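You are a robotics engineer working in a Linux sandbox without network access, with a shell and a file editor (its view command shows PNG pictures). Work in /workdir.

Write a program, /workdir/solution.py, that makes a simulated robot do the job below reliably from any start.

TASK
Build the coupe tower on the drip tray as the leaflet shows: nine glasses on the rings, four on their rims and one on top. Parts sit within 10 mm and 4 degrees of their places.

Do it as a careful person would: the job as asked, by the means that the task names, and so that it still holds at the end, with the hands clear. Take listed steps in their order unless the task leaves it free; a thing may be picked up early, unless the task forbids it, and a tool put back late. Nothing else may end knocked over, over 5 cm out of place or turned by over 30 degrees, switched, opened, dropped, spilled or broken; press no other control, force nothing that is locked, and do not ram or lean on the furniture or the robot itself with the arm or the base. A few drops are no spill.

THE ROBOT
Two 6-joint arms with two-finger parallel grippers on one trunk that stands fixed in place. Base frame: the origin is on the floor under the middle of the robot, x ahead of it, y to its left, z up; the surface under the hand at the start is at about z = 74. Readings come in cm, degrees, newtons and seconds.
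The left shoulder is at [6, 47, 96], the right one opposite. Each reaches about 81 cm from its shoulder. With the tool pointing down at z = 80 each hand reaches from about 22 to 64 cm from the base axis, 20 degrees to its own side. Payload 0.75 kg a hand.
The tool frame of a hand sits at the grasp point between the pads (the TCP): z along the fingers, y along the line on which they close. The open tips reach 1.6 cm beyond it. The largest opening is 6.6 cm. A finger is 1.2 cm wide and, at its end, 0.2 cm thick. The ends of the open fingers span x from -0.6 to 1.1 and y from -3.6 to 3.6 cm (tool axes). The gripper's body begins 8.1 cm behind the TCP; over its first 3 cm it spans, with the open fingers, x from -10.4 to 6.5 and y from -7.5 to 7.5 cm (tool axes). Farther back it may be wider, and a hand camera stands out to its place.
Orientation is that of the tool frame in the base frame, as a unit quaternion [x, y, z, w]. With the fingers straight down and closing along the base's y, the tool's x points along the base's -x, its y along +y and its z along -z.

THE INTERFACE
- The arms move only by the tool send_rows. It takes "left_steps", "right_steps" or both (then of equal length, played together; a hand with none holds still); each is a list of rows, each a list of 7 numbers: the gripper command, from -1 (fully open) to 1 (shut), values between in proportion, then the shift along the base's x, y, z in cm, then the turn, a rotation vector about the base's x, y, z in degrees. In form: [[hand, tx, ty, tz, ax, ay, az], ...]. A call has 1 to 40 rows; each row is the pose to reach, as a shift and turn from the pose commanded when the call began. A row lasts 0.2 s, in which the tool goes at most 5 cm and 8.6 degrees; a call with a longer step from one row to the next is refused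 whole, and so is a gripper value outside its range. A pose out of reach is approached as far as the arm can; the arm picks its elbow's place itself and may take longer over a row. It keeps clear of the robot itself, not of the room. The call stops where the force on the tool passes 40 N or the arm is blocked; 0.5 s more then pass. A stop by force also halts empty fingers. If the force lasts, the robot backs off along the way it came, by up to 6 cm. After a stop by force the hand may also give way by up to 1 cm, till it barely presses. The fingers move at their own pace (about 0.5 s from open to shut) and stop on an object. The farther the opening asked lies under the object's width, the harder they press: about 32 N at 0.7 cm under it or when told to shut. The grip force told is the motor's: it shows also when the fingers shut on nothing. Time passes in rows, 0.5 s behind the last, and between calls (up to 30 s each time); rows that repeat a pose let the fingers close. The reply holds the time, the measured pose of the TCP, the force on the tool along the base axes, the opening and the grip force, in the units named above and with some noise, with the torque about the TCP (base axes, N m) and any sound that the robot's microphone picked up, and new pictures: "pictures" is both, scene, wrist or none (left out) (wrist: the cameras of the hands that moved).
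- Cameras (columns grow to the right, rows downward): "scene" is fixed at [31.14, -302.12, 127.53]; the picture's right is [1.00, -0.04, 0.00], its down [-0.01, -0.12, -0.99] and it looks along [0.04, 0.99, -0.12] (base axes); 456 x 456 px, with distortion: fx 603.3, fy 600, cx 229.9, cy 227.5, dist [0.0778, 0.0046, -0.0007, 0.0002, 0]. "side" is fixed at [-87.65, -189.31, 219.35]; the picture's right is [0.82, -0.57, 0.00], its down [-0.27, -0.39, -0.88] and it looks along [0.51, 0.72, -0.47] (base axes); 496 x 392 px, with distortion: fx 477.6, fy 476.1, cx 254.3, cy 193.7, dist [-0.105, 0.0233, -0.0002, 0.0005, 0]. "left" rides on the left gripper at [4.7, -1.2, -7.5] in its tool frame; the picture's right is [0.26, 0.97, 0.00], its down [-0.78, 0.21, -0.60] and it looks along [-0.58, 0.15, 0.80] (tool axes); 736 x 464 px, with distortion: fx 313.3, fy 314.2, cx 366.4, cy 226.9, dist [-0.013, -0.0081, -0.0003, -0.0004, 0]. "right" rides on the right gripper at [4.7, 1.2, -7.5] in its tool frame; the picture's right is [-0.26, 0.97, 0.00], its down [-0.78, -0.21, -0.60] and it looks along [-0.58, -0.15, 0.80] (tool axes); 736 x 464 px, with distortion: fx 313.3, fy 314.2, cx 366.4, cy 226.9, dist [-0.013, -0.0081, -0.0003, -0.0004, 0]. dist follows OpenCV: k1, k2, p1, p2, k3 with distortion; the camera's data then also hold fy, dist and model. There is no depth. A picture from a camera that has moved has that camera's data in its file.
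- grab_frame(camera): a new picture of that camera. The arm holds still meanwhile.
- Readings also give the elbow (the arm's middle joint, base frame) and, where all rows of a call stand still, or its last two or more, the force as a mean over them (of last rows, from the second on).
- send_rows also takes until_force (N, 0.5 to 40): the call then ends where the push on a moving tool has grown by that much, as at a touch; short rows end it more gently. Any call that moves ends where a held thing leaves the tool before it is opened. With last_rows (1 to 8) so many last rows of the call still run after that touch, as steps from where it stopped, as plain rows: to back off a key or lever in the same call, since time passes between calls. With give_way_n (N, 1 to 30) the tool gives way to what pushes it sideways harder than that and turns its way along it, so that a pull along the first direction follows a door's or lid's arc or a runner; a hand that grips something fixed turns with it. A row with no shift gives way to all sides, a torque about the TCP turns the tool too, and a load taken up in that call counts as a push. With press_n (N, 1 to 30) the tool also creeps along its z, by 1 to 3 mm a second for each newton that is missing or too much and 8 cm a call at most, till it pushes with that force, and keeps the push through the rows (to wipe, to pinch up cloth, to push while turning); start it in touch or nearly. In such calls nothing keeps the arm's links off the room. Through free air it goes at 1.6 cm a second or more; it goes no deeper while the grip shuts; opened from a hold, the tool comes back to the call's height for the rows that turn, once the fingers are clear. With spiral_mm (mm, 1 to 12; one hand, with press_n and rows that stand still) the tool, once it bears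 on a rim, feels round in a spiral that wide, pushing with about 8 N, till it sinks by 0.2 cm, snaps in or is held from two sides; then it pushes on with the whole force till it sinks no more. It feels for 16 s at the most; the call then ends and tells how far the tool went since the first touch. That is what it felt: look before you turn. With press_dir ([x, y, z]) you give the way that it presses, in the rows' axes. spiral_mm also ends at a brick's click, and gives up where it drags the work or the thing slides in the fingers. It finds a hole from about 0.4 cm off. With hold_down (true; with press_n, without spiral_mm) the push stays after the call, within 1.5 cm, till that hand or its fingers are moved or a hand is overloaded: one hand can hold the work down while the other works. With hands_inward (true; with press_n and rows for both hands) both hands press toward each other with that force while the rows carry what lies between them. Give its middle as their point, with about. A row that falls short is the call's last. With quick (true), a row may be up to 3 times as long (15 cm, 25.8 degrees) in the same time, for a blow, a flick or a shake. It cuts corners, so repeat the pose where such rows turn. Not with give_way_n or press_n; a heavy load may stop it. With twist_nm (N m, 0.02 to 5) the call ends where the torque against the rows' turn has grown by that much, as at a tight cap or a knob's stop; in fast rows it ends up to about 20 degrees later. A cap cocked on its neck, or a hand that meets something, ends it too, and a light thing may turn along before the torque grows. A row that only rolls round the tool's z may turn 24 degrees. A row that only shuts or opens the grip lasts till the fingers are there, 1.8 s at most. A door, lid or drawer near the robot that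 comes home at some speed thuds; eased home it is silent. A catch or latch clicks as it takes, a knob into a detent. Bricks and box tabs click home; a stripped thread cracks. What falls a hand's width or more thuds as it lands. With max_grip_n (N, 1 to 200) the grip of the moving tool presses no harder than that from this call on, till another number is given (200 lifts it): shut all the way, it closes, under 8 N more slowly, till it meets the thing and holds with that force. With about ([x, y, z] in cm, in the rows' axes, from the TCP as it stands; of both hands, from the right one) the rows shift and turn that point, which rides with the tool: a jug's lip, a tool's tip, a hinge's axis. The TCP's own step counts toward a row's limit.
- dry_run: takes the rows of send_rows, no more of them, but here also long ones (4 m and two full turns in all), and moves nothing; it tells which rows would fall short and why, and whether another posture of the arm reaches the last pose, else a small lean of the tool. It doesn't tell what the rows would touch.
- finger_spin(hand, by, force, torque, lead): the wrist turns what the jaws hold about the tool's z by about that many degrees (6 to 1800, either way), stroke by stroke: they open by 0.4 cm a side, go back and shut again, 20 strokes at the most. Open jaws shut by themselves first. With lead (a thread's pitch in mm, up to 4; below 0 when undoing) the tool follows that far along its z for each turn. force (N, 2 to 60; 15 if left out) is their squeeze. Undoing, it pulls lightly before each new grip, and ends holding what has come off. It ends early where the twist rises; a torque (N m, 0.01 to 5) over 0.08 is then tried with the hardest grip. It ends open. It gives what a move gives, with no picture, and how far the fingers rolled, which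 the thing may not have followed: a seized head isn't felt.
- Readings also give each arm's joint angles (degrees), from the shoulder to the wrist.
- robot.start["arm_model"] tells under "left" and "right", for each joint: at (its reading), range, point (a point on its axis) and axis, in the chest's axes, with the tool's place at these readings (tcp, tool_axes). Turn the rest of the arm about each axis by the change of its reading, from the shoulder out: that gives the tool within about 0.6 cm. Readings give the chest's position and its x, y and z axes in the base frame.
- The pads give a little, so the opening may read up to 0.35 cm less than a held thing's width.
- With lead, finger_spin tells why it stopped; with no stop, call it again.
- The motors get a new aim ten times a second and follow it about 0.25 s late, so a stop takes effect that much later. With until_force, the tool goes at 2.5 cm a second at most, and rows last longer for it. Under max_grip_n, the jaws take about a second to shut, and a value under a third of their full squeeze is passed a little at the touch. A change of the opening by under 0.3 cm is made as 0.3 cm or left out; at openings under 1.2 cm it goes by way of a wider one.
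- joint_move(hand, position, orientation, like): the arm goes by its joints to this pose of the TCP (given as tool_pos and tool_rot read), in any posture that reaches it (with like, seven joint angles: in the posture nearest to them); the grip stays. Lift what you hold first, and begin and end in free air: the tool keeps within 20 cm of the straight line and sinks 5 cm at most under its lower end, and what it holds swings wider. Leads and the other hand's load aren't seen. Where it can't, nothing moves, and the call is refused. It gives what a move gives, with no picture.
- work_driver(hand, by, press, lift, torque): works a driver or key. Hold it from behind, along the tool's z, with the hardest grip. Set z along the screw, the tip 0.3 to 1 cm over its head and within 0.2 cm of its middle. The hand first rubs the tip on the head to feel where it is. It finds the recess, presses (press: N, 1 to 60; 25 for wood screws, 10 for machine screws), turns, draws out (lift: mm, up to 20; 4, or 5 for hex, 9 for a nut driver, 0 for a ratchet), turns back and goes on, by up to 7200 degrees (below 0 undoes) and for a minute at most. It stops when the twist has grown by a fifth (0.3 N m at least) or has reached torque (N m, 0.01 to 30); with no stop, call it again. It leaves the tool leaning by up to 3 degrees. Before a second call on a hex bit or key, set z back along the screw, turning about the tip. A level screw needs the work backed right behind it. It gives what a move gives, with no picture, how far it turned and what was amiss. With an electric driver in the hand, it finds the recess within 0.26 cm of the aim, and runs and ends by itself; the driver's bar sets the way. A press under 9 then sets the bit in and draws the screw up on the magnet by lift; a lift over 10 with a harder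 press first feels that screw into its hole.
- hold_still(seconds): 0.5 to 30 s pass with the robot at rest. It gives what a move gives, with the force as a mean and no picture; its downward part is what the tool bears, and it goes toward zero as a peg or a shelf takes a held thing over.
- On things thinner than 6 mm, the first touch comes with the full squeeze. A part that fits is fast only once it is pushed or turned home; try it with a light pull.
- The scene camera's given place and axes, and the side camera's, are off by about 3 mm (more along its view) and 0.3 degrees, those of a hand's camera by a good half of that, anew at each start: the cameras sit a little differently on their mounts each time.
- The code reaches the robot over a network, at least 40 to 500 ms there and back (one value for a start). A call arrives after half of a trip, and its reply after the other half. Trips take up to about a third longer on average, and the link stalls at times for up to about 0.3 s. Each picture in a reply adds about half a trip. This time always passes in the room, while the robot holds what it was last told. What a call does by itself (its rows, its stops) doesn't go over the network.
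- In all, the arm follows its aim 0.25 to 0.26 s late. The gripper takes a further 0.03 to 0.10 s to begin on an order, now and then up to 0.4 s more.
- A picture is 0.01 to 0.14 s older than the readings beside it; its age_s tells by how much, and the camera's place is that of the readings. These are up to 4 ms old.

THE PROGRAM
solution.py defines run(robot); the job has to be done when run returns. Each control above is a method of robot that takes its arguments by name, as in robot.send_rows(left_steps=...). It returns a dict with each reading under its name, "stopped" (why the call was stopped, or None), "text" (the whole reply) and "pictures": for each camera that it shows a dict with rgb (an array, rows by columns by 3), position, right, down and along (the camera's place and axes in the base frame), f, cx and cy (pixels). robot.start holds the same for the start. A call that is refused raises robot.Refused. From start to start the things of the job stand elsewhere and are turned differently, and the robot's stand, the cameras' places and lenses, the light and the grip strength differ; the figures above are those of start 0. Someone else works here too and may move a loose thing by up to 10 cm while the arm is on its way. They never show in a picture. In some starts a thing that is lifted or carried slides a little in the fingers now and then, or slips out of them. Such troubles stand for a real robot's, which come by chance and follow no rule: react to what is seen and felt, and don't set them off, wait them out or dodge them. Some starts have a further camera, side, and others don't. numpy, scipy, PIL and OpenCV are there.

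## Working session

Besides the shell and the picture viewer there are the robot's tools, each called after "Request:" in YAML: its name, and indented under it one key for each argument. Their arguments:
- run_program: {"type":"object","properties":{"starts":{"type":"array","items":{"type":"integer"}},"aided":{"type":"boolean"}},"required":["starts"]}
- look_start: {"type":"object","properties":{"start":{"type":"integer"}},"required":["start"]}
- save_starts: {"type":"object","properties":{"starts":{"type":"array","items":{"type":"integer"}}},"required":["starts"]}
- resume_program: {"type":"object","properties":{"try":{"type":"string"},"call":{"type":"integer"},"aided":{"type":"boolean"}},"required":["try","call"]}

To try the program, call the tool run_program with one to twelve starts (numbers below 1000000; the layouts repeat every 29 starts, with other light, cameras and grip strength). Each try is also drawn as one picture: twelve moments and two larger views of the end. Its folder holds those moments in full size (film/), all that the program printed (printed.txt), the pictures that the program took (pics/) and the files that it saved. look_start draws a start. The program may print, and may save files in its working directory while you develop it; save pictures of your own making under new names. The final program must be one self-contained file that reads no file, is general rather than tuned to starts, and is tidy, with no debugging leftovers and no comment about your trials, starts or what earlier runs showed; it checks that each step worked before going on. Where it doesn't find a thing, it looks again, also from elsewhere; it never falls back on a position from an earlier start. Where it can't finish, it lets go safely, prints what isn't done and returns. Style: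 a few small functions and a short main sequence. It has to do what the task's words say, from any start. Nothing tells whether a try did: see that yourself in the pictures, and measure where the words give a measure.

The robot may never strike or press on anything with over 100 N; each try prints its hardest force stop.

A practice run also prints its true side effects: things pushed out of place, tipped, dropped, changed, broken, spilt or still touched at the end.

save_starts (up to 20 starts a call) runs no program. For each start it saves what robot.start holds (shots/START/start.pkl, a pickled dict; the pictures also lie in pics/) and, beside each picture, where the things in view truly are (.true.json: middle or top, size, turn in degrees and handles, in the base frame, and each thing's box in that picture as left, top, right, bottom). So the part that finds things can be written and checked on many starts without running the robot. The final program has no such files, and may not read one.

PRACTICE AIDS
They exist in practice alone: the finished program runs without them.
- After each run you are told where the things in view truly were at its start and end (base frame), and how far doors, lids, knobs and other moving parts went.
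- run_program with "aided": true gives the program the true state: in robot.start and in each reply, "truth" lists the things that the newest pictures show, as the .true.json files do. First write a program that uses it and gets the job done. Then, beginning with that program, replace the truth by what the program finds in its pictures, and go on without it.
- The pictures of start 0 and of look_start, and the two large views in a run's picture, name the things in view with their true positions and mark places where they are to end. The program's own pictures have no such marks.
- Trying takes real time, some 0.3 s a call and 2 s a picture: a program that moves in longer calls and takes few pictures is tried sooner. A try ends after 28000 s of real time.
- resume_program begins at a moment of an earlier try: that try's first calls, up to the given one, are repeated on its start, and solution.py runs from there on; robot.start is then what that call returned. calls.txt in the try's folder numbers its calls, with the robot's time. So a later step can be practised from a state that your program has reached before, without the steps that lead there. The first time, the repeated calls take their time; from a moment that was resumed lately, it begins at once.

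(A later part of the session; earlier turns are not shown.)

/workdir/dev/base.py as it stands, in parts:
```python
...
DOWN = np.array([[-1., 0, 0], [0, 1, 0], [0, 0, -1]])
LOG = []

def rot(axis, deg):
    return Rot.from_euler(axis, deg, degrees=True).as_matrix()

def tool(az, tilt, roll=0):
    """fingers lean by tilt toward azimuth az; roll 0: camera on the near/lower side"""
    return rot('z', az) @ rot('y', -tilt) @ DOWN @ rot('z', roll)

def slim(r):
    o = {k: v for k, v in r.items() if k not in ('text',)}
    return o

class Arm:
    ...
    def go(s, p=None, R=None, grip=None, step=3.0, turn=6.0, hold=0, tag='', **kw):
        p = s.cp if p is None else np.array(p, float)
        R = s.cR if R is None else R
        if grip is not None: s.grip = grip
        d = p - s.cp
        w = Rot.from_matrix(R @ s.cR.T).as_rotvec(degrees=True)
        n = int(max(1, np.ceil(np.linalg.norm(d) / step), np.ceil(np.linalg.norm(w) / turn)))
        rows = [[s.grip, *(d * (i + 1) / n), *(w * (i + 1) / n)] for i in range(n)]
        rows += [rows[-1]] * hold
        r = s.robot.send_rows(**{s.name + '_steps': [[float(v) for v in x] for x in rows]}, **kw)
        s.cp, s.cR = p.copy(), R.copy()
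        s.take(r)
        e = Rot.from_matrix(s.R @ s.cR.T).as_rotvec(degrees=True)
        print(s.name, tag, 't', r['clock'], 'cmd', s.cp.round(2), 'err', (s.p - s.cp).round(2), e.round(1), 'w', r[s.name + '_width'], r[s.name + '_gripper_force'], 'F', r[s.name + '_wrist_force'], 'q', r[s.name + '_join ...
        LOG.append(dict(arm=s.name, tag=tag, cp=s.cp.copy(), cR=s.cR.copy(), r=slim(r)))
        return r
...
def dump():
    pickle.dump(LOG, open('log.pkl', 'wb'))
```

View /workdir/dev/v.png

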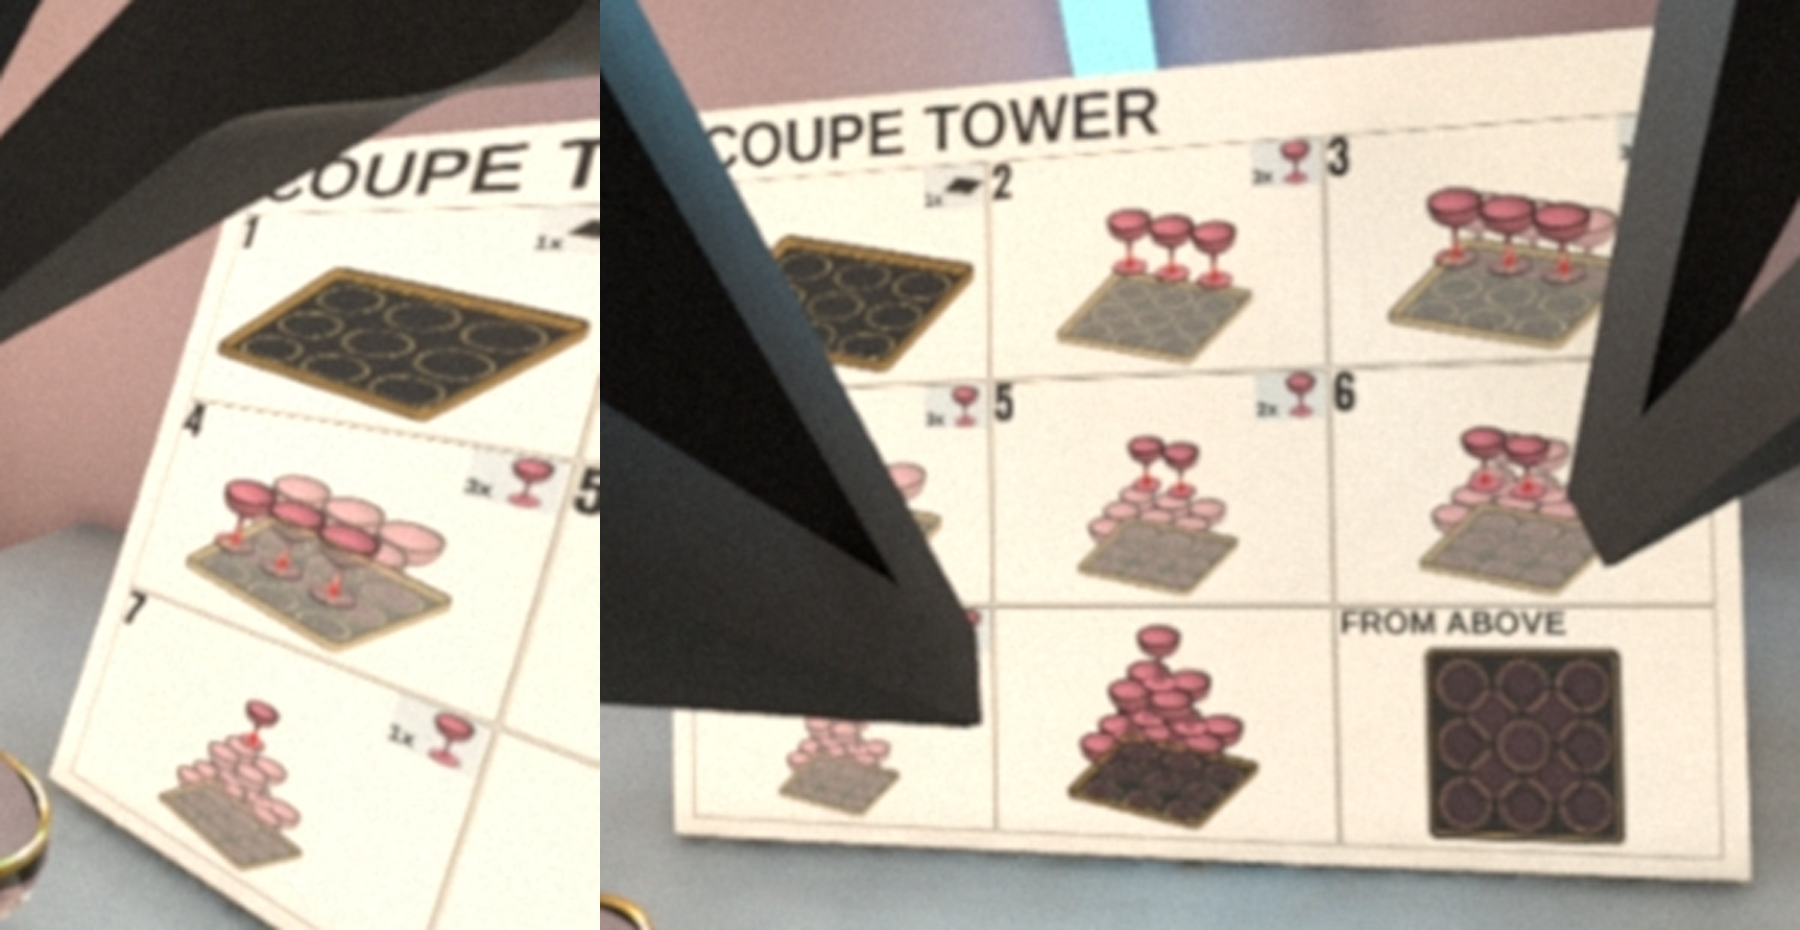

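View /workdir/dev/v2.png

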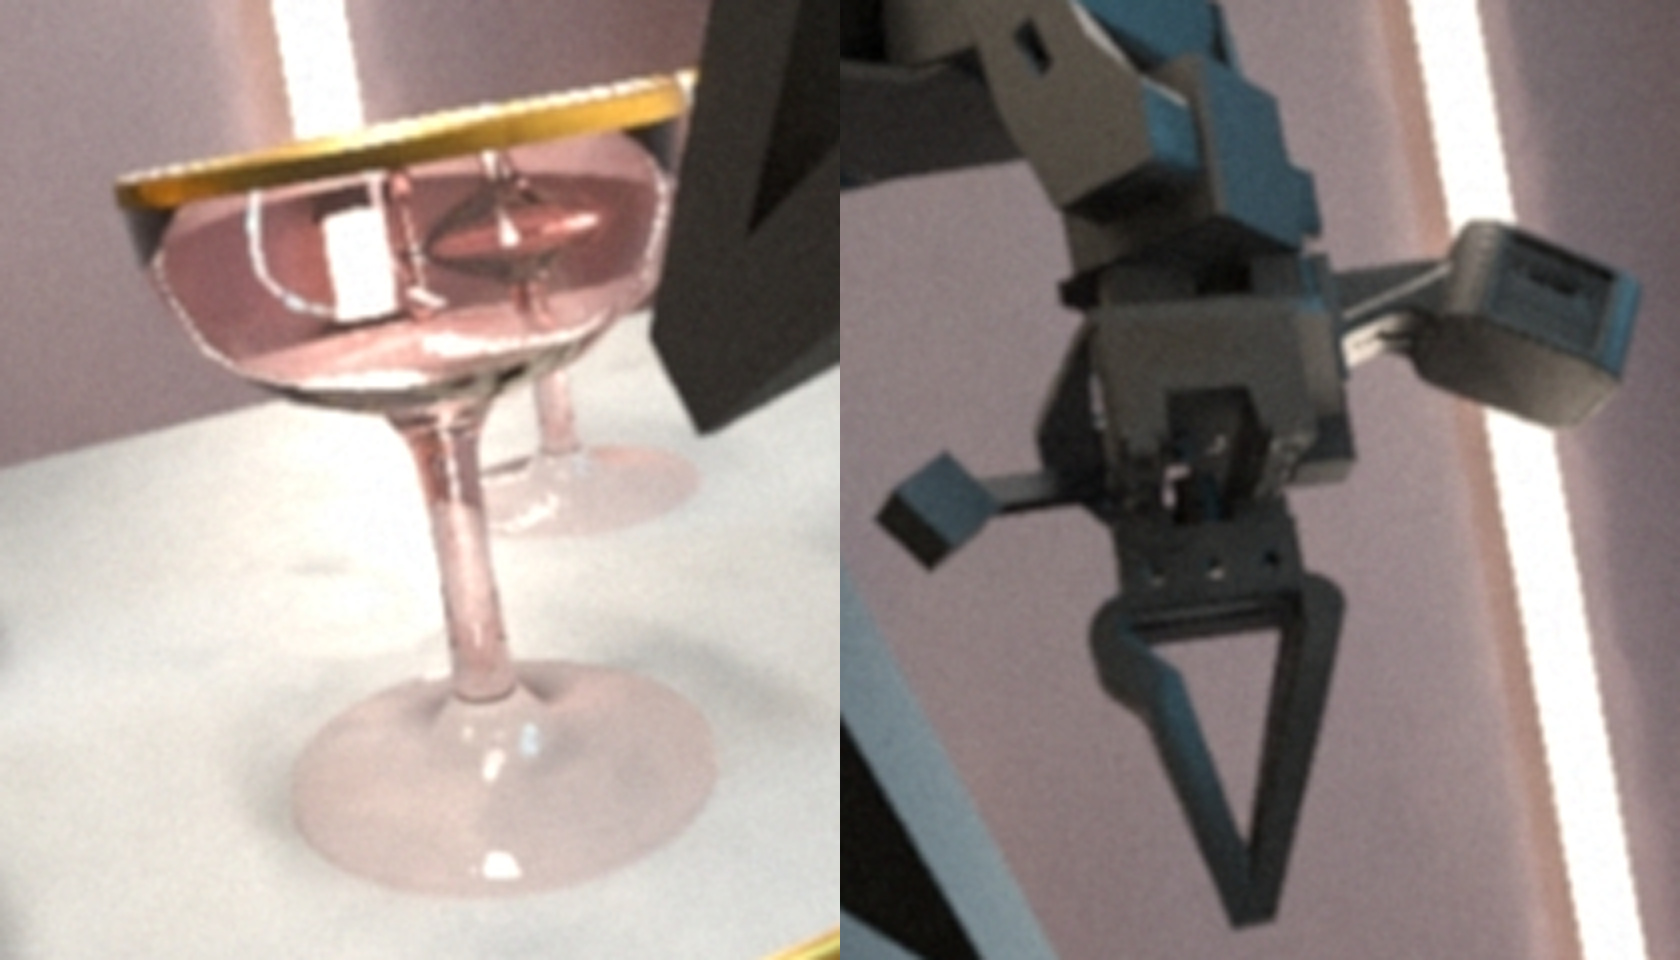

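```bash
cd /workdir
cat > dev/e2.py <<'E'
def run(robot):
    A = dict(left=Arm(robot, 'left'), right=Arm(robot, 'right'))
    tr = [t for t in robot.start['truth'] if t['name'] == 'drip tray'] if isinstance(robot.start['truth'], list) else None
    print(type(robot.start['truth']), tr)
    c = np.array(tr[0]['centre']); c[2] = 74.4
    rng = np.random.default_rng(1)
    for name, s in (('left', 1), ('right', -1)):
        a = A[name]; o = A['right' if s == 1 else 'left']
        o.go([30, -s * 38, 105], tool(s * 15, 0))
        sh = np.array([6, s * 47, 96])
        az0 = np.degrees(np.arctan2(c[1] - sh[1], c[0] - sh[0]))
        for roll in (0, 60 * s, 110 * s, -60 * s, -110 * s):
            for k in range(6):
                R = tool(az0 + rng.uniform(-25, 25), rng.uniform(12, 28), 0) @ rot('z', roll + rng.uniform(-10, 10))
                cam = np.array([4.7, -1.2 * s, -7.5]); ray = np.array([-0.3, 0.1 * s, 0.95])
                d = R @ ray
                h = rng.uniform(17, 30)
                p = c - d * h / -d[2] - R @ cam
                w = p - R[:, 2] * 20
                ex = np.linalg.norm(w - sh) - 57
                if ex > 0:
                    u = (w - sh) * [1, 1, 0]; p = p - u / np.linalg.norm(u) * ex * 1.1
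                p[2] = max(p[2], 87)
                a.go(p, R, hold=2, tag='view', pictures='wrist')
    dump()
E
cat dev/base.py dev/e2.py > solution.py
```

```text
(no output)
```

Request:
run_program:
  starts: [10]
  aided: true

```text
start 10: the program ran to its end; ended at 151 s after 62 calls; force stops 0; side effects: none; picture: runs/004_start10/film.png
truly, at the start (base frame, cm): coupe middle [25.3, 15.6, 78.4], turned 84.0 degrees; coupe middle [35.7, 16.3, 78.4], turned 87.0 degrees; coupe middle [46.4, 16.1, 78.4], turned 93.0 degrees; coupe middle [26.0, 25.7, 78.4], turned 83.0 degrees; coupe middle [42.5, 25.9, 78.4], turned 91.0 degrees; coupe middle [56.8, 33.3, 78.4], turned 33.0 degrees; coupe middle [44.7, 37.8, 78.4], turned 71.0 degrees; coupe middle [24.8, -22.1, 78.4], turned 72.0 degrees; coupe middle [35.6, -48.0, 78.4], turned -13.0 degrees; coupe middle [46.2, -24.4, 78.4], turned 95.0 degrees; coupe middle [36.4, -36.7, 78.4], turned -89.0 degrees; coupe middle [51.0, -45.1, 78.4], turned -36.0 degrees; coupe middle [58.0, -27.0, 78.4], turned 147.0 degrees; coupe middle [26.0, -33.9, 78.4], turned -94.0 degrees; drip tray middle [38.5, -3.0, 74.8], turned -90.0 degrees; tower leaflet middle [67.2, 1.7, 87.3], turned -94.0 degrees
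truly, at the end (base frame, cm): coupe middle [25.3, 15.6, 78.4], turned 84.0 degrees; coupe middle [35.7, 16.3, 78.4], turned 87.0 degrees; coupe middle [46.4, 16.1, 78.4], turned 93.0 degrees; coupe middle [26.0, 25.7, 78.4], turned 83.0 degrees; coupe middle [42.5, 25.9, 78.4], turned 91.0 degrees; coupe middle [56.8, 33.3, 78.4], turned 33.0 degrees; coupe middle [44.7, 37.8, 78.4], turned 71.0 degrees; coupe middle [24.8, -22.1, 78.4], turned 72.0 degrees; coupe middle [35.6, -48.0, 78.4], turned -13.0 degrees; coupe middle [46.2, -24.4, 78.4], turned 95.0 degrees; coupe middle [36.4, -36.7, 78.4], turned -89.0 degrees; coupe middle [51.0, -45.1, 78.4], turned -36.0 degrees; coupe middle [58.0, -27.0, 78.4], turned 147.0 degrees; coupe middle [26.0, -33.9, 78.4], turned -94.0 degrees; drip tray middle [38.5, -3.0, 74.8], turned -90.0 degrees; tower leaflet middle [67.2, 1.7, 87.3], turned -94.0 degrees
 6.59 0.2 F [3.2, 3.4, -0.1] q [56.6, 21.5, 0.0, 97.2, -10.9, 45.9, -66.9] 
right view t 115.0 cmd [ 40.33 -11.54  95.76] err [-0.24 -0.1  -1.15] [-3.   2.5 -0.1] w 6.59 0.1 F [-2.4, -1.6, -4.8] q [43.2, 19.3, 0.0, 87.1, 8.0, 59.9, -141.5] 
right view t 118.0 cmd [35.47 -7.33 87.74] err [-0.02 -0.26  0.53] [-0.7  1.7  0.2] w 6.59 0.1 F [-4.2, -5.7, 0.9] q [55.8, 24.0, 0.0, 92.6, -8.5, 50.0, -69.2] 
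right view t 120.9 cmd [ 39.91 -11.94  92.64] err [-0.35 -0.22 -1.51] [-3.1  3.   0. ] w 6.59 0.1 F [-0.8, 1.1, -6.4] q [41.9, 19.8, 0.0, 94.0, 12.9, 52.1, -139.3] 
right view t 128.1 cmd [29.72 -6.74 91.21] err [-0.08 -0.48 -0.36] [-0.5 -0.  -0.2] w 6.59 0.1 F [-1.4, -4.1, -2.6] q [62.1, 12.6, 0.0, 107.0, -10.7, 37.7, 73.2] 
right view t 129.8 cmd [33.09 -5.22 87.87] err [-0.35 -0.31  0.29] [ 0.5 -0.5 -0.2] w 6.59 0.2 F [-5.1, -8.3, 0.2] q [58.8, 21.4, 0.0, 98.4, -6.2, 40.5, 68.2] 
right view t 131.4 cmd [31.89 -5.8  92.4 ] err [-0.27 -0.43 -1.56] [-1.5  0.6 -0.1] w 6.59 0.0 F [-0.8, -0.9, -6.5] q [58.1, 18.6, 0.0, 96.1, -0.9, 48.7, 67.9] 
right view t 133.4 cmd [33.71 -8.2  88.73] err [-0.13 -0.14 -0.75] [-0.5  0.8 -0.1] w 6.59 0.1 F [5.9, 8.1, -1.1] q [51.0, 18.1, 0.0, 104.8, 14.2, 36.6, 31.6] 
right view t 135.5 cmd [30.27 -8.56 97.26] err [-0.   -0.36 -1.32] [-1.1  1.3 -0.1] w 6.59 0.0 F [1.2, -0.8, -5.9] q [55.9, 11.3, 0.0, 96.1, 4.3, 58.7, 38.1] 
right view t 137.5 cmd [29.66 -7.88 93.04] err [ 0.07 -0.15 -0.61] [-0.9  0.4 -0.2] w 6.59 0.0 F [4.2, 7.5, -1.1] q [59.5, 10.0, 0.0, 107.3, -2.8, 39.5, 66.4] 
right view t 141.3 cmd [35.75 -2.2  90.8 ] err [-0.19 -0.18  0.29] [-1.4 -0.7  0.3] w 6.59 0.1 F [-7.5, -10.2, -1.8] q [59.7, 30.6, 0.0, 75.7, -9.7, 61.6, 146.1] 
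right view t 143.4 cmd [32.17 -4.43 90.34] err [-0.03 -0.33 -1.15] [-2.4  0.3 -0.8] w 6.59 0.0 F [4.9, 9.7, -2.4] q [63.4, 20.4, 0.0, 99.3, -20.5, 39.9, 143.9] 
right view t 145.0 cmd [35.04 -4.24 87.  ] err [-0.23 -0.29  0.38] [-0.9 -0.7 -0.2] w 6.59 0.0 F [-4.0, -8.1, 0.3] q [59.9, 25.0, 0.0, 94.9, -16.3, 40.0, 140.2] 
right view t 146.7 cmd [35.32 -2.11 90.54] err [-0.04 -0.36  0.26] [-1.2 -0.9 -0.2] w 6.59 0.1 F [-5.5, -11.0, -2.0] q [59.8, 30.3, 0.0, 76.8, -9.7, 60.7, 136.7] 
right view t 148.5 cmd [32.63 -6.1  93.56] err [-0.14 -0.09 -1.02] [-2.4  0.  -0.7] w 6.59 0.1 F [5.7, 9.8, -0.7] q [59.0, 14.3, 0.0, 101.5, -7.8, 39.4, 132.3] 
right view t 150.3 cmd [36.62 -5.82 87.  ] err [-0.43 -0.43  0.36] [-1.2 -0.5 -0.7] w 6.59 0.0 F [-6.0, -6.7, 2.0] q [52.3, 22.5, 0.0, 99.6, 5.4, 33.4, 105.5]
```

```bash
cd /workdir; cat > dev/cam.py <<'E'
import numpy as np, cv2, pickle
from scipy.spatial.transform import Rotation as Rot
class Cam:
    def __init__(s, pic):
        s.rgb = pic['rgb']
        s.p = np.array(pic['position'], float)
        M = np.array([pic['right'], pic['down'], pic['along']], float).T
        u, _, vt = np.linalg.svd(M); s.R = u @ vt
        s.f = np.array([pic['f'], pic.get('fy', pic['f'])]); s.c = np.array([pic['cx'], pic['cy']])
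        s.d = np.array(pic.get('dist', [0] * 5), float)
    def pix(s, Pc):
        z = np.maximum(Pc[..., 2:3], 1e-3)
        xy = Pc[..., :2] / z
        x, y = xy[..., 0], xy[..., 1]
        r2 = np.minimum(x * x + y * y, 3.0)
        k1, k2, p1, p2, k3 = s.d
        g = 1 + r2 * (k1 + r2 * (k2 + r2 * k3))
        return np.stack([x * g + 2 * p1 * x * y + p2 * (r2 + 2 * x * x), y * g + p1 * (r2 + 2 * y * y) + 2 * p2 * x * y], -1) * s.f + s.c
    def proj(s, P, p=None, R=None):
        p = s.p if p is None else p; R = s.R if R is None else R
        return s.pix((np.asarray(P, float) - p) @ R)
    def rect(s, x0, x1, y0, y1, z, res, p=None, R=None):
        xs = np.arange(x1, x0, -res); ys = np.arange(y1, y0, -res)
        P = np.stack(np.broadcast_arrays(xs[:, None], ys[None], z), -1)
        uv = s.proj(P, p, R).astype(np.float32)
        return cv2.remap(s.rgb, uv[..., 0], uv[..., 1], cv2.INTER_LINEAR)
def load(run):
    import glob
    return pickle.load(open(glob.glob(f'/workdir/runs/{run:03d}_*/log.pkl')[0], 'rb'))
def show(ims, n, name='dev/v.png', k=1.0):
    ims = [cv2.resize(i, None, fx=k, fy=k, interpolation=cv2.INTER_AREA if k < 1 else cv2.INTER_CUBIC) if k != 1 else i for i in ims]
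    while len(ims) % n: ims.append(ims[0] * 0)
    cv2.imwrite('/workdir/' + name, np.vstack([np.hstack(ims[i:i + n]) for i in range(0, len(ims), n)])[..., ::-1])
E
cat > dev/a1.py <<'E'
import sys; sys.path.insert(0,'dev')
from cam import *
L=[l for l in load(4) if l['tag']=='view']
ims=[]
for l in L[::5]:
    c=Cam(l['r']['pictures'][l['arm']])
    im=c.rect(38.5-18,38.5+18,-21,15,74.4,0.08)
    for i in(-1,0,1):
        for j in(-1,0,1): cv2.drawMarker(im,(int(225+j*7.6/.08),int(225+i*7.6/.08)),(255,0,0),0,8)
    ims.append(im)
show(ims,4)
E
python3 dev/a1.py
```

```text
(no output)
```

View /workdir/dev/v.png

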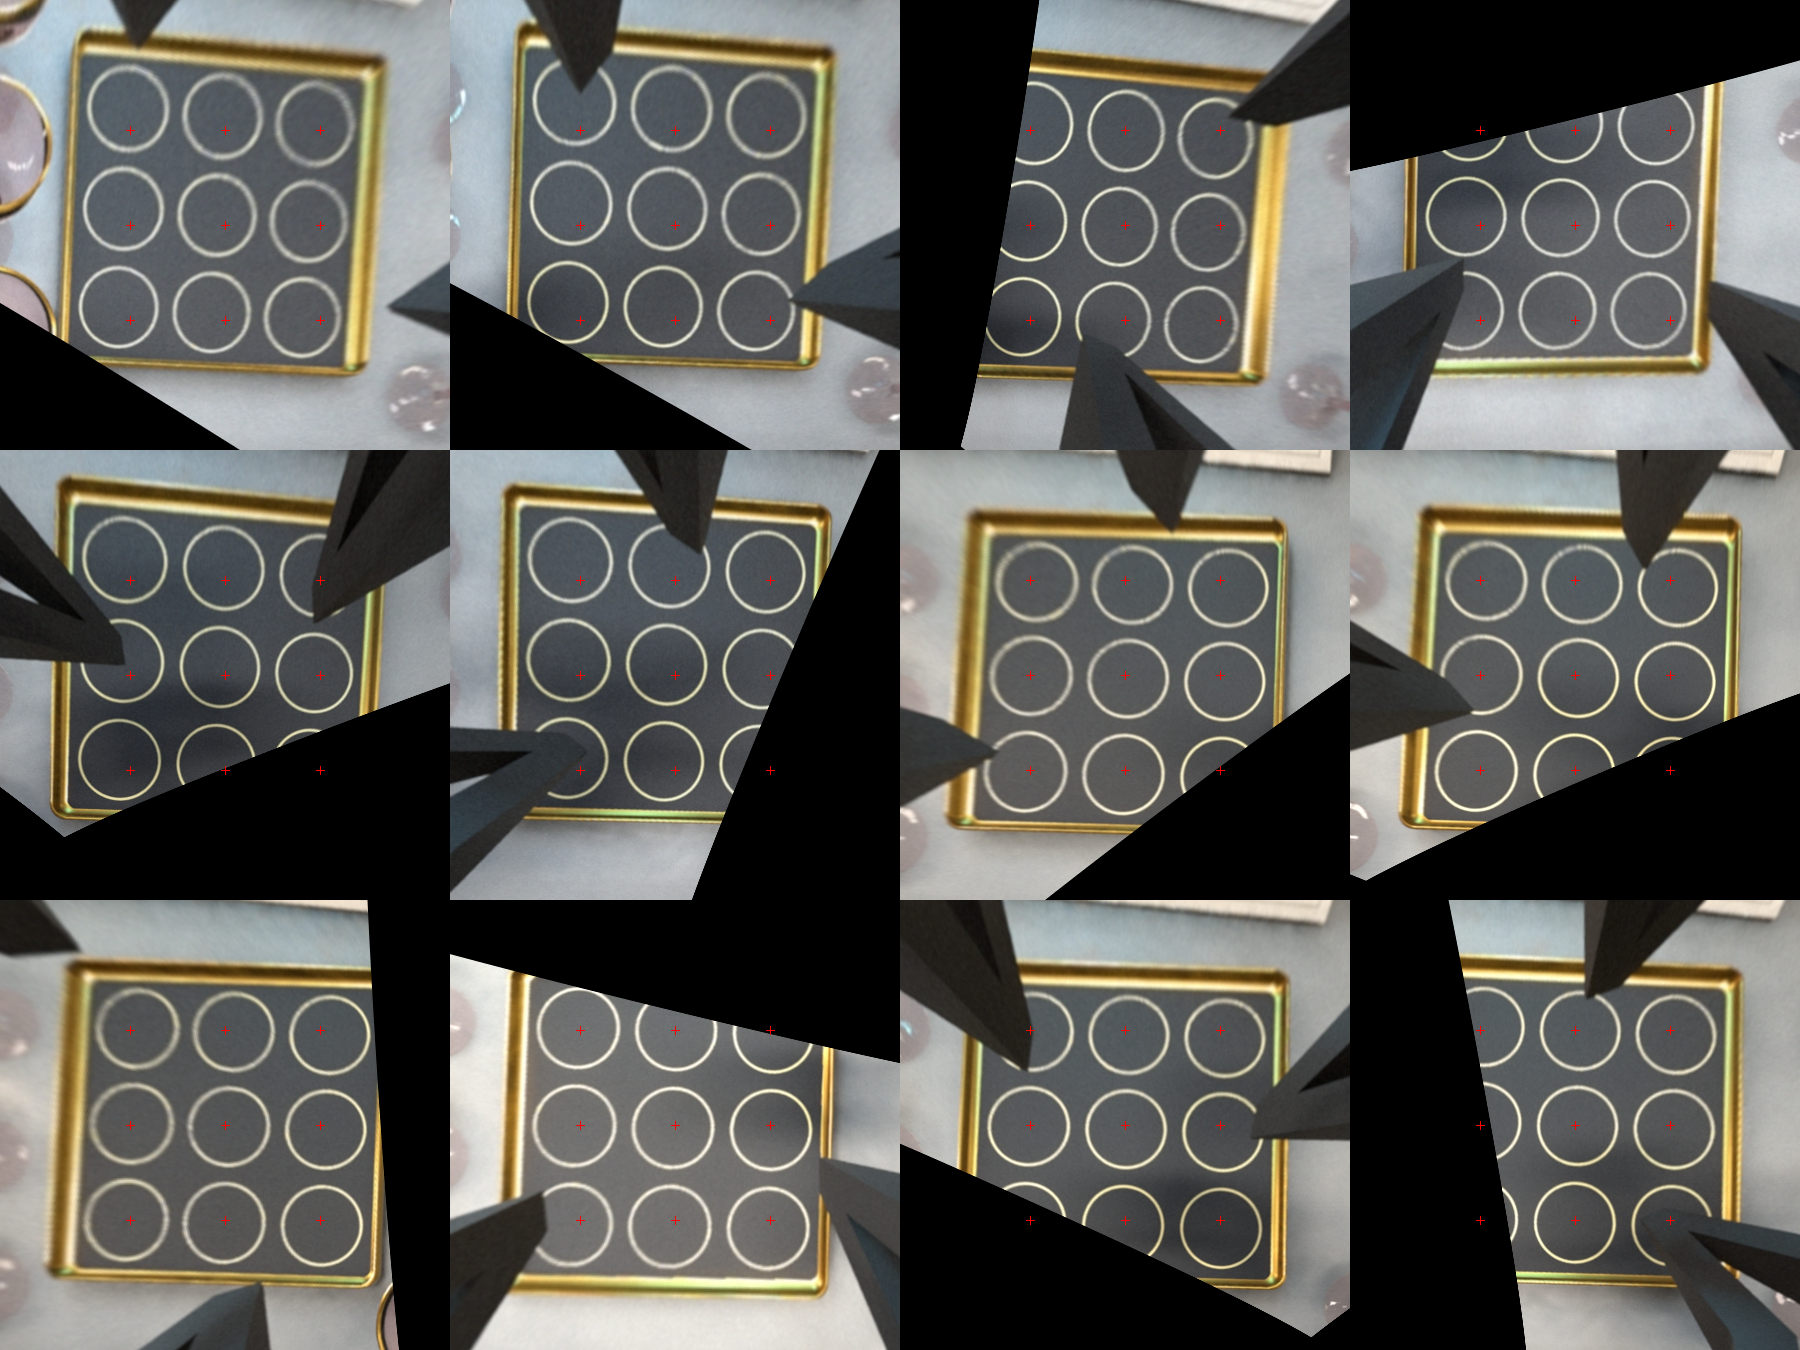

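```bash
cd /workdir; cat > dev/ringfit.py <<'E'
from cam import *
from scipy.optimize import least_squares
from scipy import ndimage as ndi
def ring_pts(c, pitch, rad, z, n=48):
    a=np.arange(n)*2*np.pi/n
    u=np.stack([np.cos(a),np.sin(a),0*a],-1)
    C=np.array([[c[0]+i*pitch,c[1]+j*pitch,z] for i in(-1,0,1) for j in(-1,0,1)])
    return np.repeat(C,n,0), np.tile(u,(9,1))
def fit(cam,c,pitch=7.6,rad=3.2,z=74.4,freerad=False):
    g=cam.rgb.astype(np.float32).mean(2)
    # coarse
    res=0.15
    im=cam.rect(c[0]-18,c[0]+18,c[1]-18,c[1]+18,z,res).astype(np.float32).mean(2)
    rid=np.clip(cv2.GaussianBlur(im,(0,0),1)-cv2.GaussianBlur(im,(0,0),3),0,20)
    rid=cv2.GaussianBlur(rid,(0,0),1.5)
    best=(-1,)
    for yaw in range(-8,9,2):
      for sc in (0.96,1,1.04):
        T=np.zeros((171,171),np.float32); a=np.radians(yaw); Rz=np.array([[np.cos(a),-np.sin(a)],[np.sin(a),np.cos(a)]])
        for i in(-1,0,1):
            for j in(-1,0,1):
                q=Rz@[i*pitch*sc,j*pitch*sc]
                cv2.circle(T,(int(85-q[1]/res),int(85-q[0]/res)),int(rad*sc/res),1,1)
        m=cv2.matchTemplate(rid,T-T.mean(),cv2.TM_CCORR); k=np.unravel_index(m.argmax(),m.shape)
        if m.max()>best[0]: best=(m.max(),yaw,18-(k[0]+85)*res,18-(k[1]+85)*res)
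    Rz=Rot.from_euler('z',-best[1],degrees=True).as_matrix()
    c3=np.array([c[0],c[1],z])
    p=Rz@(cam.p-c3-[best[2],best[3],0])+c3; R=Rz@cam.R
    C,U=ring_pts(c,pitch,rad,z)
    for w in (0.7,0.5,0.35,0.25,0.25):
        t=np.linspace(-w-.25,w+.25,41)
        uv=cam.proj(C[:,None]+U[:,None]*(rad+t)[None,:,None],p,R)
        ok=((uv>2)&(uv<[733,461])).all((1,2))
        pr=ndi.map_coordinates(g,[uv[...,1],uv[...,0]],order=1,mode='nearest')
        dt=t[1]-t[0]; k=int(round(.25/dt))
        sm=ndi.gaussian_filter1d(pr,0.05/dt,axis=1)
        s=sm[:,k:-k]-(sm[:,:-2*k]+sm[:,2*k:])/2
        s2=sm[:,k:-k]-np.maximum(sm[:,:-2*k],sm[:,2*k:])
        b=s.argmax(1); n=np.arange(len(b))
        ok&=(b>0)&(b<s.shape[1]-1)&(s2[n,b]>20)
        b=np.clip(b,1,s.shape[1]-2)
        off=(s[n,b-1]-s[n,b+1])/(2*(s[n,b-1]-2*s[n,b]+s[n,b+1])-1e-9)
        tt=t[k]+(b+off)*dt
        obs=cam.proj(C+U*(rad+tt)[:,None],p,R)[ok]
        tan=cam.proj(C+U*rad+np.cross([0,0,1],U)*.01,p,R)-cam.proj(C+U*rad,p,R)
        nr=(tan[:,::-1]*[1,-1]/np.linalg.norm(tan,axis=1,keepdims=True))[ok]
        def f(x):
            return ((cam.proj((C+U*(rad+(x[6] if freerad else 0)))[ok],p+x[:3],Rot.from_rotvec(x[3:6]).as_matrix()@R)-obs)*nr).sum(1)
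        r=least_squares(f,np.zeros(7),loss='cauchy',f_scale=w*2)
        p=p+r.x[:3];R=Rot.from_rotvec(r.x[3:6]).as_matrix()@R
        if freerad: rad+=r.x[6]
    return p,R,rad,ok.sum(),np.median(np.abs(r.fun))
E
cat > dev/a2.py <<'E'
import sys; sys.path.insert(0,'dev')
from ringfit import *
np.set_printoptions(precision=2,suppress=True,linewidth=200)
L=[l for l in load(4) if l['tag']=='view']
out=[]
for l in L:
    c=Cam(l['r']['pictures'][l['arm']])
    p,R,rad,n,e=fit(c,[38.5,-3],freerad=True)
    a=l['arm'];Rt=Rot.from_quat(l['r'][a+'_tool_rot']).as_matrix();pt=np.array(l['r'][a+'_tool_pos'])
    dR=R@c.R.T
    tcp=p+dR@(pt-c.p)
    if len(out)%3==0: print(a,n,round(e,2),round(rad,3),'dtcp',tcp-pt,'dR',Rot.from_matrix(dR).as_rotvec(degrees=True),np.array(l['r'][a+'_joint angles'])[[0,1,3,4,5,6]])
    out.append(dict(arm=a,p=p,R=R,cp=c.p,cR=c.R,q=np.array(l['r'][a+'_joint angles']),pt=pt,Rt=Rt,n=n,e=e,cmdp=l['cp'],cmdR=l['cR'],F=l['r'][a+'_wrist_force'],T=l['r'][a+'_wrist_torque']))
pickle.dump(out,open('dev/poses4.pkl','wb'))
E
python3 dev/a2.py
```

```text
left 414 0.06 3.063 dtcp [-0.29 -0.21 -0.37] dR [-2.65  2.02  1.94] [ 64.4  -7.2 116.3  -4.3  45.2  17.8]
left 397 0.07 3.064 dtcp [ 0.06 -0.03 -0.09] dR [-2.85  1.33  2.75] [ 55.   12.2 106.3   8.3  39.2 -12.1]
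left 357 0.06 3.065 dtcp [-0.2   0.13 -0.38] dR [-2.65  2.11  2.11] [ 63.2  20.7  96.3 -14.6  43.6 -22.6]
left 332 0.07 3.065 dtcp [0.15 0.04 0.04] dR [-2.87  1.3   2.68] [ 49.2  32.3  81.9  14.2  50.8 -97.8]
left 375 0.06 3.065 dtcp [ 0.14 -0.01  0.04] dR [-2.96  1.16  2.3 ] [  44.1   22.5   84.2   15.2   54.  -150.9]
left 336 0.06 3.065 dtcp [-0.13 -0.12 -0.15] dR [-2.97  1.72  1.42] [  50.8   38.5   57.2    3.8   74.7 -131.1]
left 323 0.08 3.065 dtcp [-0.21  0.07 -0.31] dR [-2.71  1.83  1.92] [ 62.5  36.6  74.2 -10.8  52.8  88.5]
left 328 0.07 3.065 dtcp [-0.25 -0.01 -0.27] dR [-2.82  1.77  1.81] [61.3 40.5 66.  -5.9 61.4 76.5]
left 365 0.07 3.065 dtcp [ 0.05 -0.05  0.01] dR [-2.88  1.43  2.35] [55.7 28.5 80.4  8.6 52.8 87.2]
left 276 0.08 3.063 dtcp [-0.21  0.01 -0.31] dR [-2.58  1.81  1.7 ] [ 61.   42.4  63.1  -9.7  62.1 147.3]
right 395 0.06 3.063 dtcp [ 0.2   0.31 -0.57] dR [-0.22 -1.75  1.54] [ 53.7   3.  118.5   5.2  33.4  -3.7]
right 403 0.05 3.063 dtcp [ 0.19  0.37 -0.7 ] dR [-0.36 -1.61  1.24] [ 40.1  -2.2 115.3  20.4  50.2 -42. ]
right 415 0.05 3.064 dtcp [ 0.12  0.51 -0.56] dR [-0.44 -1.31  1.56] [ 45.3  -1.2 115.    6.4  44.6 -76.8]
right 399 0.06 3.064 dtcp [ 0.17  0.48 -0.62] dR [-0.28 -1.32  1.66] [ 54.2   4.  105.   -4.7  54.4 -47.1]
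right 342 0.06 3.064 dtcp [-0.04  0.51 -0.46] dR [-0.44 -1.12  1.87] [ 55.   11.3 111.  -12.7  33.2 -79.4]
right 368 0.07 3.065 dtcp [-0.16  0.43 -0.62] dR [-0.72 -1.16  1.41] [  43.2   19.3   87.1    8.    59.9 -141.5]
right 367 0.06 3.063 dtcp [ 0.13  0.17 -0.6 ] dR [-0.42 -1.81  1.66] [ 62.1  12.6 107.  -10.7  37.7  73.2]
right 334 0.07 3.063 dtcp [ 0.11  0.1  -0.61] dR [-0.46 -1.92  1.36] [ 51.   18.1 104.8  14.2  36.6  31.6]
right 329 0.07 3.065 dtcp [-0.07  0.11 -0.66] dR [-0.85 -1.37  1.47] [ 59.7  30.6  75.7  -9.7  61.6 146.1]
right 329 0.07 3.065 dtcp [-0.03  0.09 -0.64] dR [-0.83 -1.44  1.48] [ 59.8  30.3  76.8  -9.7  60.7 136.7]
```

```bash
cd /workdir; cat > dev/kin.py <<'E'
import numpy as np
from scipy.spatial.transform import Rotation as Rot
def rv(w):
    t=np.linalg.norm(w)
    if t<1e-12: return np.eye(3)
    k=w/t;K=np.array([[0,-k[2],k[1]],[k[2],0,-k[0]],[-k[1],k[0],0]])
    return np.eye(3)+np.sin(t)*K+(1-np.cos(t))*K@K
J=[0,1,3,4,5,6]
class Kin:
    def __init__(s,start,name):
        m=start['arm_model'][name]; o=np.array(start['chest position'])
        s.at=np.array(m['at'])[J]; s.pt=np.array(m['point'])[J]+o; s.ax=np.array(m['axis'])[J]; s.ax/=np.linalg.norm(s.ax,axis=1,keepdims=True)
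        s.tcp=np.array(m['tcp'])+o; u,_,vt=np.linalg.svd(np.array(m['tool_axes']).T); s.R=u@vt
        s.rng=np.array(m['range'])[J]
    def fk(s,q,full=False):
        R=np.eye(3);t=np.zeros(3);P=[];A=[]
        for i in range(6):
            P.append(R@s.pt[i]+t);A.append(R@s.ax[i])
            r=rv(s.ax[i]*np.radians(q[i]-s.at[i])); t=t+R@(s.pt[i]-r@s.pt[i]); R=R@r
        if full: return R@s.tcp+t,R@s.R,np.array(P),np.array(A)
        return R@s.tcp+t,R@s.R
    def ik(s,p,R,q):
        q=np.array(q,float)
        for _ in range(20):
            p0,R0,P,A=s.fk(q,True)
            e=np.r_[p-p0,Rot.from_matrix(R@R0.T).as_rotvec()*20]
            if np.abs(e).max()<1e-4: break
            Jm=np.c_[np.cross(A,p0-P),A*20].T
            q+=np.degrees(np.linalg.solve(Jm.T@Jm+1e-3*np.eye(6),Jm.T@e))
        return q
E
cat > dev/a3.py <<'E'
import sys; sys.path.insert(0,'dev')
from kin import *
import pickle
from scipy.optimize import least_squares
np.set_printoptions(precision=2,suppress=True,linewidth=200)
st=pickle.load(open('shots/10/start.pkl','rb'))
D=pickle.load(open('dev/poses4.pkl','rb'))
for arm in('left','right'):
    K=Kin(st,arm); d=[x for x in D if x['arm']==arm]
    print(arm,'fk vs reading',np.array([K.fk(x['q'][J])[0]-x['pt'] for x in d]).std(0),np.array([K.fk(x['q'][J])[0]-x['pt'] for x in d]).mean(0))
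    prev=K.at
    for x in d:
        x['qq']=K.ik(x['pt'],x['Rt'],x['q'][J]); x['qc']=K.ik(x['cmdp'],x['cmdR'],x['qq']); x['sg']=np.sign(x['qq']-prev); prev=x['qq']
        p,R,P,A=K.fk(x['qq'],True)
        cm=[( (P[1]+P[2])/2,0.8,1),((P[2]+P[4])/2,0.7,2),((P[4]*.6+p*.4),0.9,5)]
        x['tau']=np.array([sum(m*np.cross(c-P[i],[0,0,-1])@A[i] for c,m,k in cm if k>=i) for i in range(6)])/50
    mt=np.mean([x['Rt'].T@(x['cp']-x['pt']) for x in d],0); mR=Rot.from_matrix([x['Rt'].T@x['cR'] for x in d]).mean().as_matrix(); print(mt,mR.T.round(4).tolist())
    def res(v,use):
        o=[]
        for x in d:
            q=x['qq']+v[:6]+use[0]*v[6:12]*x['tau']+use[1]*v[12:18]*x['sg']
            p,R=K.fk(q)
            p=p+R@(mt+v[18:21])+v[24:27];R=rv(np.radians(v[28:31])*use[2])@R@rv(np.radians(v[21:24]))@mR
            c=np.array([38.5,-3,74.4])
            o.append(np.r_[p-(c+(x['p']-c)*(1+v[27]/100)),Rot.from_matrix(R@x['R'].T).as_rotvec(degrees=True)*.3])
        return np.array(o)
    for use in((0,0,0),(1,0,0),(0,1,0),(1,1,0),(1,1,1)):
        r=least_squares(lambda v:np.r_[res(v,use).ravel()/.03,v[:6]/3,v[6:12]/2,v[12:18]/.5,v[18:21]/.15,v[21:24]/.15,v[24:27]/.5,v[27]/5,v[28:31]/2],np.zeros(31))
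        v=r.x;e=res(v,use)
        print(use,'rms cm',e[:,:3].std(0),'deg',e[:,3:].std(0)/.3,'\n  off',v[:6],'comp',v[6:12],'bl',v[12:18],'\n  cam',v[18:24],'base',v[24:27],v[28:31],'scale',v[27].round(2))
    if arm=='right':
        for x in d[:16]: print(x['sg'].astype(int),x['qq']-x['qc'],x['tau'][[1,2,3,4]])
E
python3 dev/a3.py
```

```text
left fk vs reading [0.03 0.02 0.03] [-0.01 -0.01 -0.01]
[ 4.7  -1.27 -7.64] [[0.2564, 0.9666, 0.0003], [-0.7754, 0.2058, -0.597], [-0.5771, 0.1529, 0.8022]]
(0, 0, 0) rms cm [0.02 0.02 0.02] deg [0.07 0.06 0.04] 
  off [-1.12 -0.11  0.13  3.26 -1.5  -0.16] comp [ 0.  0.  0.  0. -0. -0.] bl [ 0.  0. -0.  0.  0.  0.] 
  cam [ 0.14 -0.01 -0.06  0.1  -0.12 -0.  ] base [-0.56  0.29 -0.14] [0. 0. 0.] scale 1.27
(1, 0, 0) rms cm [0.02 0.02 0.02] deg [0.06 0.05 0.04] 
  off [-1.1   0.15 -0.29  3.26 -1.56 -0.14] comp [ 0.   -0.12  0.52 -1.18 -0.3  -0.  ] bl [-0.  0. -0.  0. -0.  0.] 
  cam [ 0.12 -0.01 -0.03  0.1  -0.13 -0.  ] base [-0.56  0.31 -0.09] [0. 0. 0.] scale 1.07
(0, 1, 0) rms cm [0.02 0.02 0.02] deg [0.06 0.06 0.04] 
  off [-1.13 -0.13  0.14  3.27 -1.5  -0.17] comp [-0.  0. -0.  0. -0. -0.] bl [ 0.01  0.   -0.    0.03 -0.01  0.03] 
  cam [ 0.14 -0.01 -0.06  0.1  -0.12 -0.  ] base [-0.56  0.28 -0.14] [0. 0. 0.] scale 1.28
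(1, 1, 0) rms cm [0.02 0.02 0.02] deg [0.06 0.05 0.04] 
  off [-1.11  0.22 -0.23  3.27 -1.56 -0.15] comp [ 0.   -0.16  0.47 -0.7  -0.55 -0.  ] bl [ 0.01  0.01 -0.    0.02 -0.01  0.03] 
  cam [ 0.12 -0.01 -0.    0.1  -0.13 -0.  ] base [-0.57  0.31 -0.07] [0. 0. 0.] scale 1.02
(1, 1, 1) rms cm [0.02 0.02 0.02] deg [0.06 0.05 0.04] 
  off [-1.16  0.25 -0.2   3.45 -1.52  0.02] comp [-0.   -0.18  0.51 -0.27 -0.78 -0.  ] bl [ 0.01  0.01 -0.01  0.02 -0.01  0.02] 
  cam [ 0.13  0.02  0.    0.11 -0.13 -0.  ] base [-0.57  0.28 -0.03] [ 0.04 -0.26 -0.28] scale 1.0
right fk vs reading [0.03 0.02 0.03] [-0.01 -0.01 -0.01]
[ 4.72  1.24 -7.48] [[-0.2557, 0.9668, 0.0002], [-0.7759, -0.2051, -0.5965], [-0.5767, -0.1527, 0.8026]]
(0, 0, 0) rms cm [0.03 0.03 0.03] deg [0.06 0.06 0.06] 
  off [-0.02  0.1   0.35 -1.32 -0.82 -1.07] comp [-0.  0.  0. -0.  0. -0.] bl [ 0. -0. -0.  0. -0. -0.] 
  cam [-0.01 -0.13  0.09 -0.01 -0.36  0.01] base [-0.37  0.24 -0.08] [0. 0. 0.] scale 1.25
(1, 0, 0) rms cm [0.03 0.03 0.03] deg [0.06 0.07 0.06] 
  off [ 0.01 -0.01  0.89 -1.33 -0.78 -1.04] comp [-0.    0.05 -0.78 -1.25  0.45  0.  ] bl [ 0.  0.  0. -0.  0.  0.] 
  cam [ 0.   -0.13  0.05 -0.01 -0.36  0.01] base [-0.35  0.23 -0.12] [0. 0. 0.] scale 1.39
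(0, 1, 0) rms cm [0.03 0.03 0.03] deg [0.06 0.06 0.06] 
  off [-0.02  0.11  0.32 -1.32 -0.8  -1.07] comp [-0. -0. -0. -0.  0. -0.] bl [ 0.01  0.01  0.01  0.01 -0.01  0.02] 
  cam [ 0.   -0.14  0.12 -0.   -0.36  0.01] base [-0.39  0.22 -0.04] [0. 0. 0.] scale 1.33
(1, 1, 0) rms cm [0.03 0.03 0.03] deg [0.06 0.07 0.06] 
  off [ 0.01 -0.07  0.84 -1.33 -0.76 -1.04] comp [-0.    0.09 -0.72 -1.33  0.52 -0.  ] bl [0.01 0.01 0.01 0.   0.   0.01] 
  cam [ 0.01 -0.13  0.07 -0.01 -0.35  0.01] base [-0.36  0.22 -0.1 ] [0. 0. 0.] scale 1.48
(1, 1, 1) rms cm [0.02 0.02 0.04] deg [0.05 0.07 0.06] 
  off [-0.01  0.02  0.89 -1.   -0.79 -0.99] comp [ 0.    0.03 -0.67 -0.75 -0.03  0.  ] bl [ 0.01 -0.   -0.    0.01 -0.    0.02] 
  cam [-0.   -0.16  0.12 -0.03 -0.35  0.01] base [-0.31  0.23 -0.06] [-0.15 -0.29  0.18] scale 1.2
[ 1 -1  1  1 -1 -1] [-0.68 -1.23  0.26  2.28  1.24 -2.52] [ 1.    0.7  -0.01  0.06]
[ 1  1 -1 -1  1 -1] [-0.73 -0.98  0.48  2.12  0.6  -2.25] [ 1.29  0.7  -0.    0.04]
[ 1 -1  1 -1  1  1] [-0.56  1.21 -0.12  1.31  0.42 -1.36] [1.22 0.72 0.01 0.04]
[-1 -1  1  1 -1 -1] [-0.6   1.24 -1.23  1.29  1.75 -0.83] [ 0.93  0.73 -0.04  0.04]
[ 1 -1  1 -1 -1  1] [-0.73 -0.02 -0.49  2.31  1.12 -2.61] [ 0.9   0.71 -0.01  0.06]
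[ 1  1 -1 -1  1  1] [-0.46 -1.12  0.98  1.25 -0.38 -1.5 ] [1.33 0.69 0.02 0.04]
[-1 -1  1  1  1 -1] [-0.48  1.67 -1.89  1.31  2.77 -1.46] [ 0.95  0.74 -0.01  0.05]
[ 1  1 -1 -1  1  1] [-0.82 -0.51 -0.4   1.84  1.94 -1.85] [ 1.33  0.72 -0.01  0.03]
[ 1 -1  1 -1 -1  1] [-1.09  1.33 -1.85  2.96  3.01 -3.28] [0.92 0.74 0.01 0.05]
[ 1  1 -1 -1  1  1] [-0.94 -0.53 -0.6   2.04  1.77 -2.13] [1.07 0.75 0.01 0.04]
[-1 -1  1  1 -1 -1] [-0.76  1.32 -1.91  2.55  3.15 -2.81] [ 0.82  0.74 -0.    0.06]
[-1  1 -1  1  1 -1] [-0.43  0.12 -1.37  1.34  2.7  -1.09] [ 1.11  0.76 -0.01  0.04]
[ 1  1  1 -1 -1 -1] [-0.63 -0.46 -1.88  3.5   3.57 -3.85] [1.16 0.69 0.01 0.06]
[-1  1 -1  1  1 -1] [ 0.02  0.38 -1.85 -0.37  3.87  0.37] [ 1.39  0.73 -0.01  0.04]
[ 1 -1  1 -1 -1  1] [-0.76  0.52 -1.67  2.74  2.57 -2.76] [1.36 0.7  0.02 0.04]
[-1 -1 -1  1  1 -1] [ 0.33  2.34 -2.02 -0.96  3.43  1.21] [ 1.38  0.75 -0.02  0.03]
```

```bash
cd /workdir
sed -i 's/^        print(s.name, tag/        if VERB: print(s.name, tag/; s/^LOG = \[\]/LOG = []\nVERB = False/' dev/base.py
cat > dev/e3.py <<'E'
def run(robot):
    a = Arm(robot, 'right')
    a.go([38, -8, 100], tool(50, 20, 90), hold=2)
    a.go([38, -8, 90], hold=2, tag='down')
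    for k in range(3):
        r = robot.hold_still(seconds=2); LOG.append(dict(arm='right', tag='still', cp=a.cp.copy(), cR=a.cR.copy(), r=slim(r)))
    for ax, n, st in ((2, 14, 0.25), (0, 8, 0.2), (1, 8, 0.2)):
        for sg in (1, -1, -1, 1):
            for k in range(n):
                d = np.zeros(3); d[ax] = sg * st
                a.go(a.cp + d, tag='step%d' % ax)
    a.go(a.cp + [0, 0, 8], tag='up')
    for k in range(4):
        r = robot.hold_still(seconds=2); LOG.append(dict(arm='right', tag='still', cp=a.cp.copy(), cR=a.cR.copy(), r=slim(r)))
    for ax in 'xyz':
        for sg in (1, -1, -1, 1):
            for k in range(6):
                a.go(None, rot(ax, sg * 0.7) @ a.cR, tag='rot' + ax)
    print(r['text'])
    print(robot.dry_run(right_steps=[[-1, 30, 30, 0, 0, 0, 0]]))
    dump()
E
cat dev/base.py dev/e3.py > solution.py
```

```text
(no output)
```

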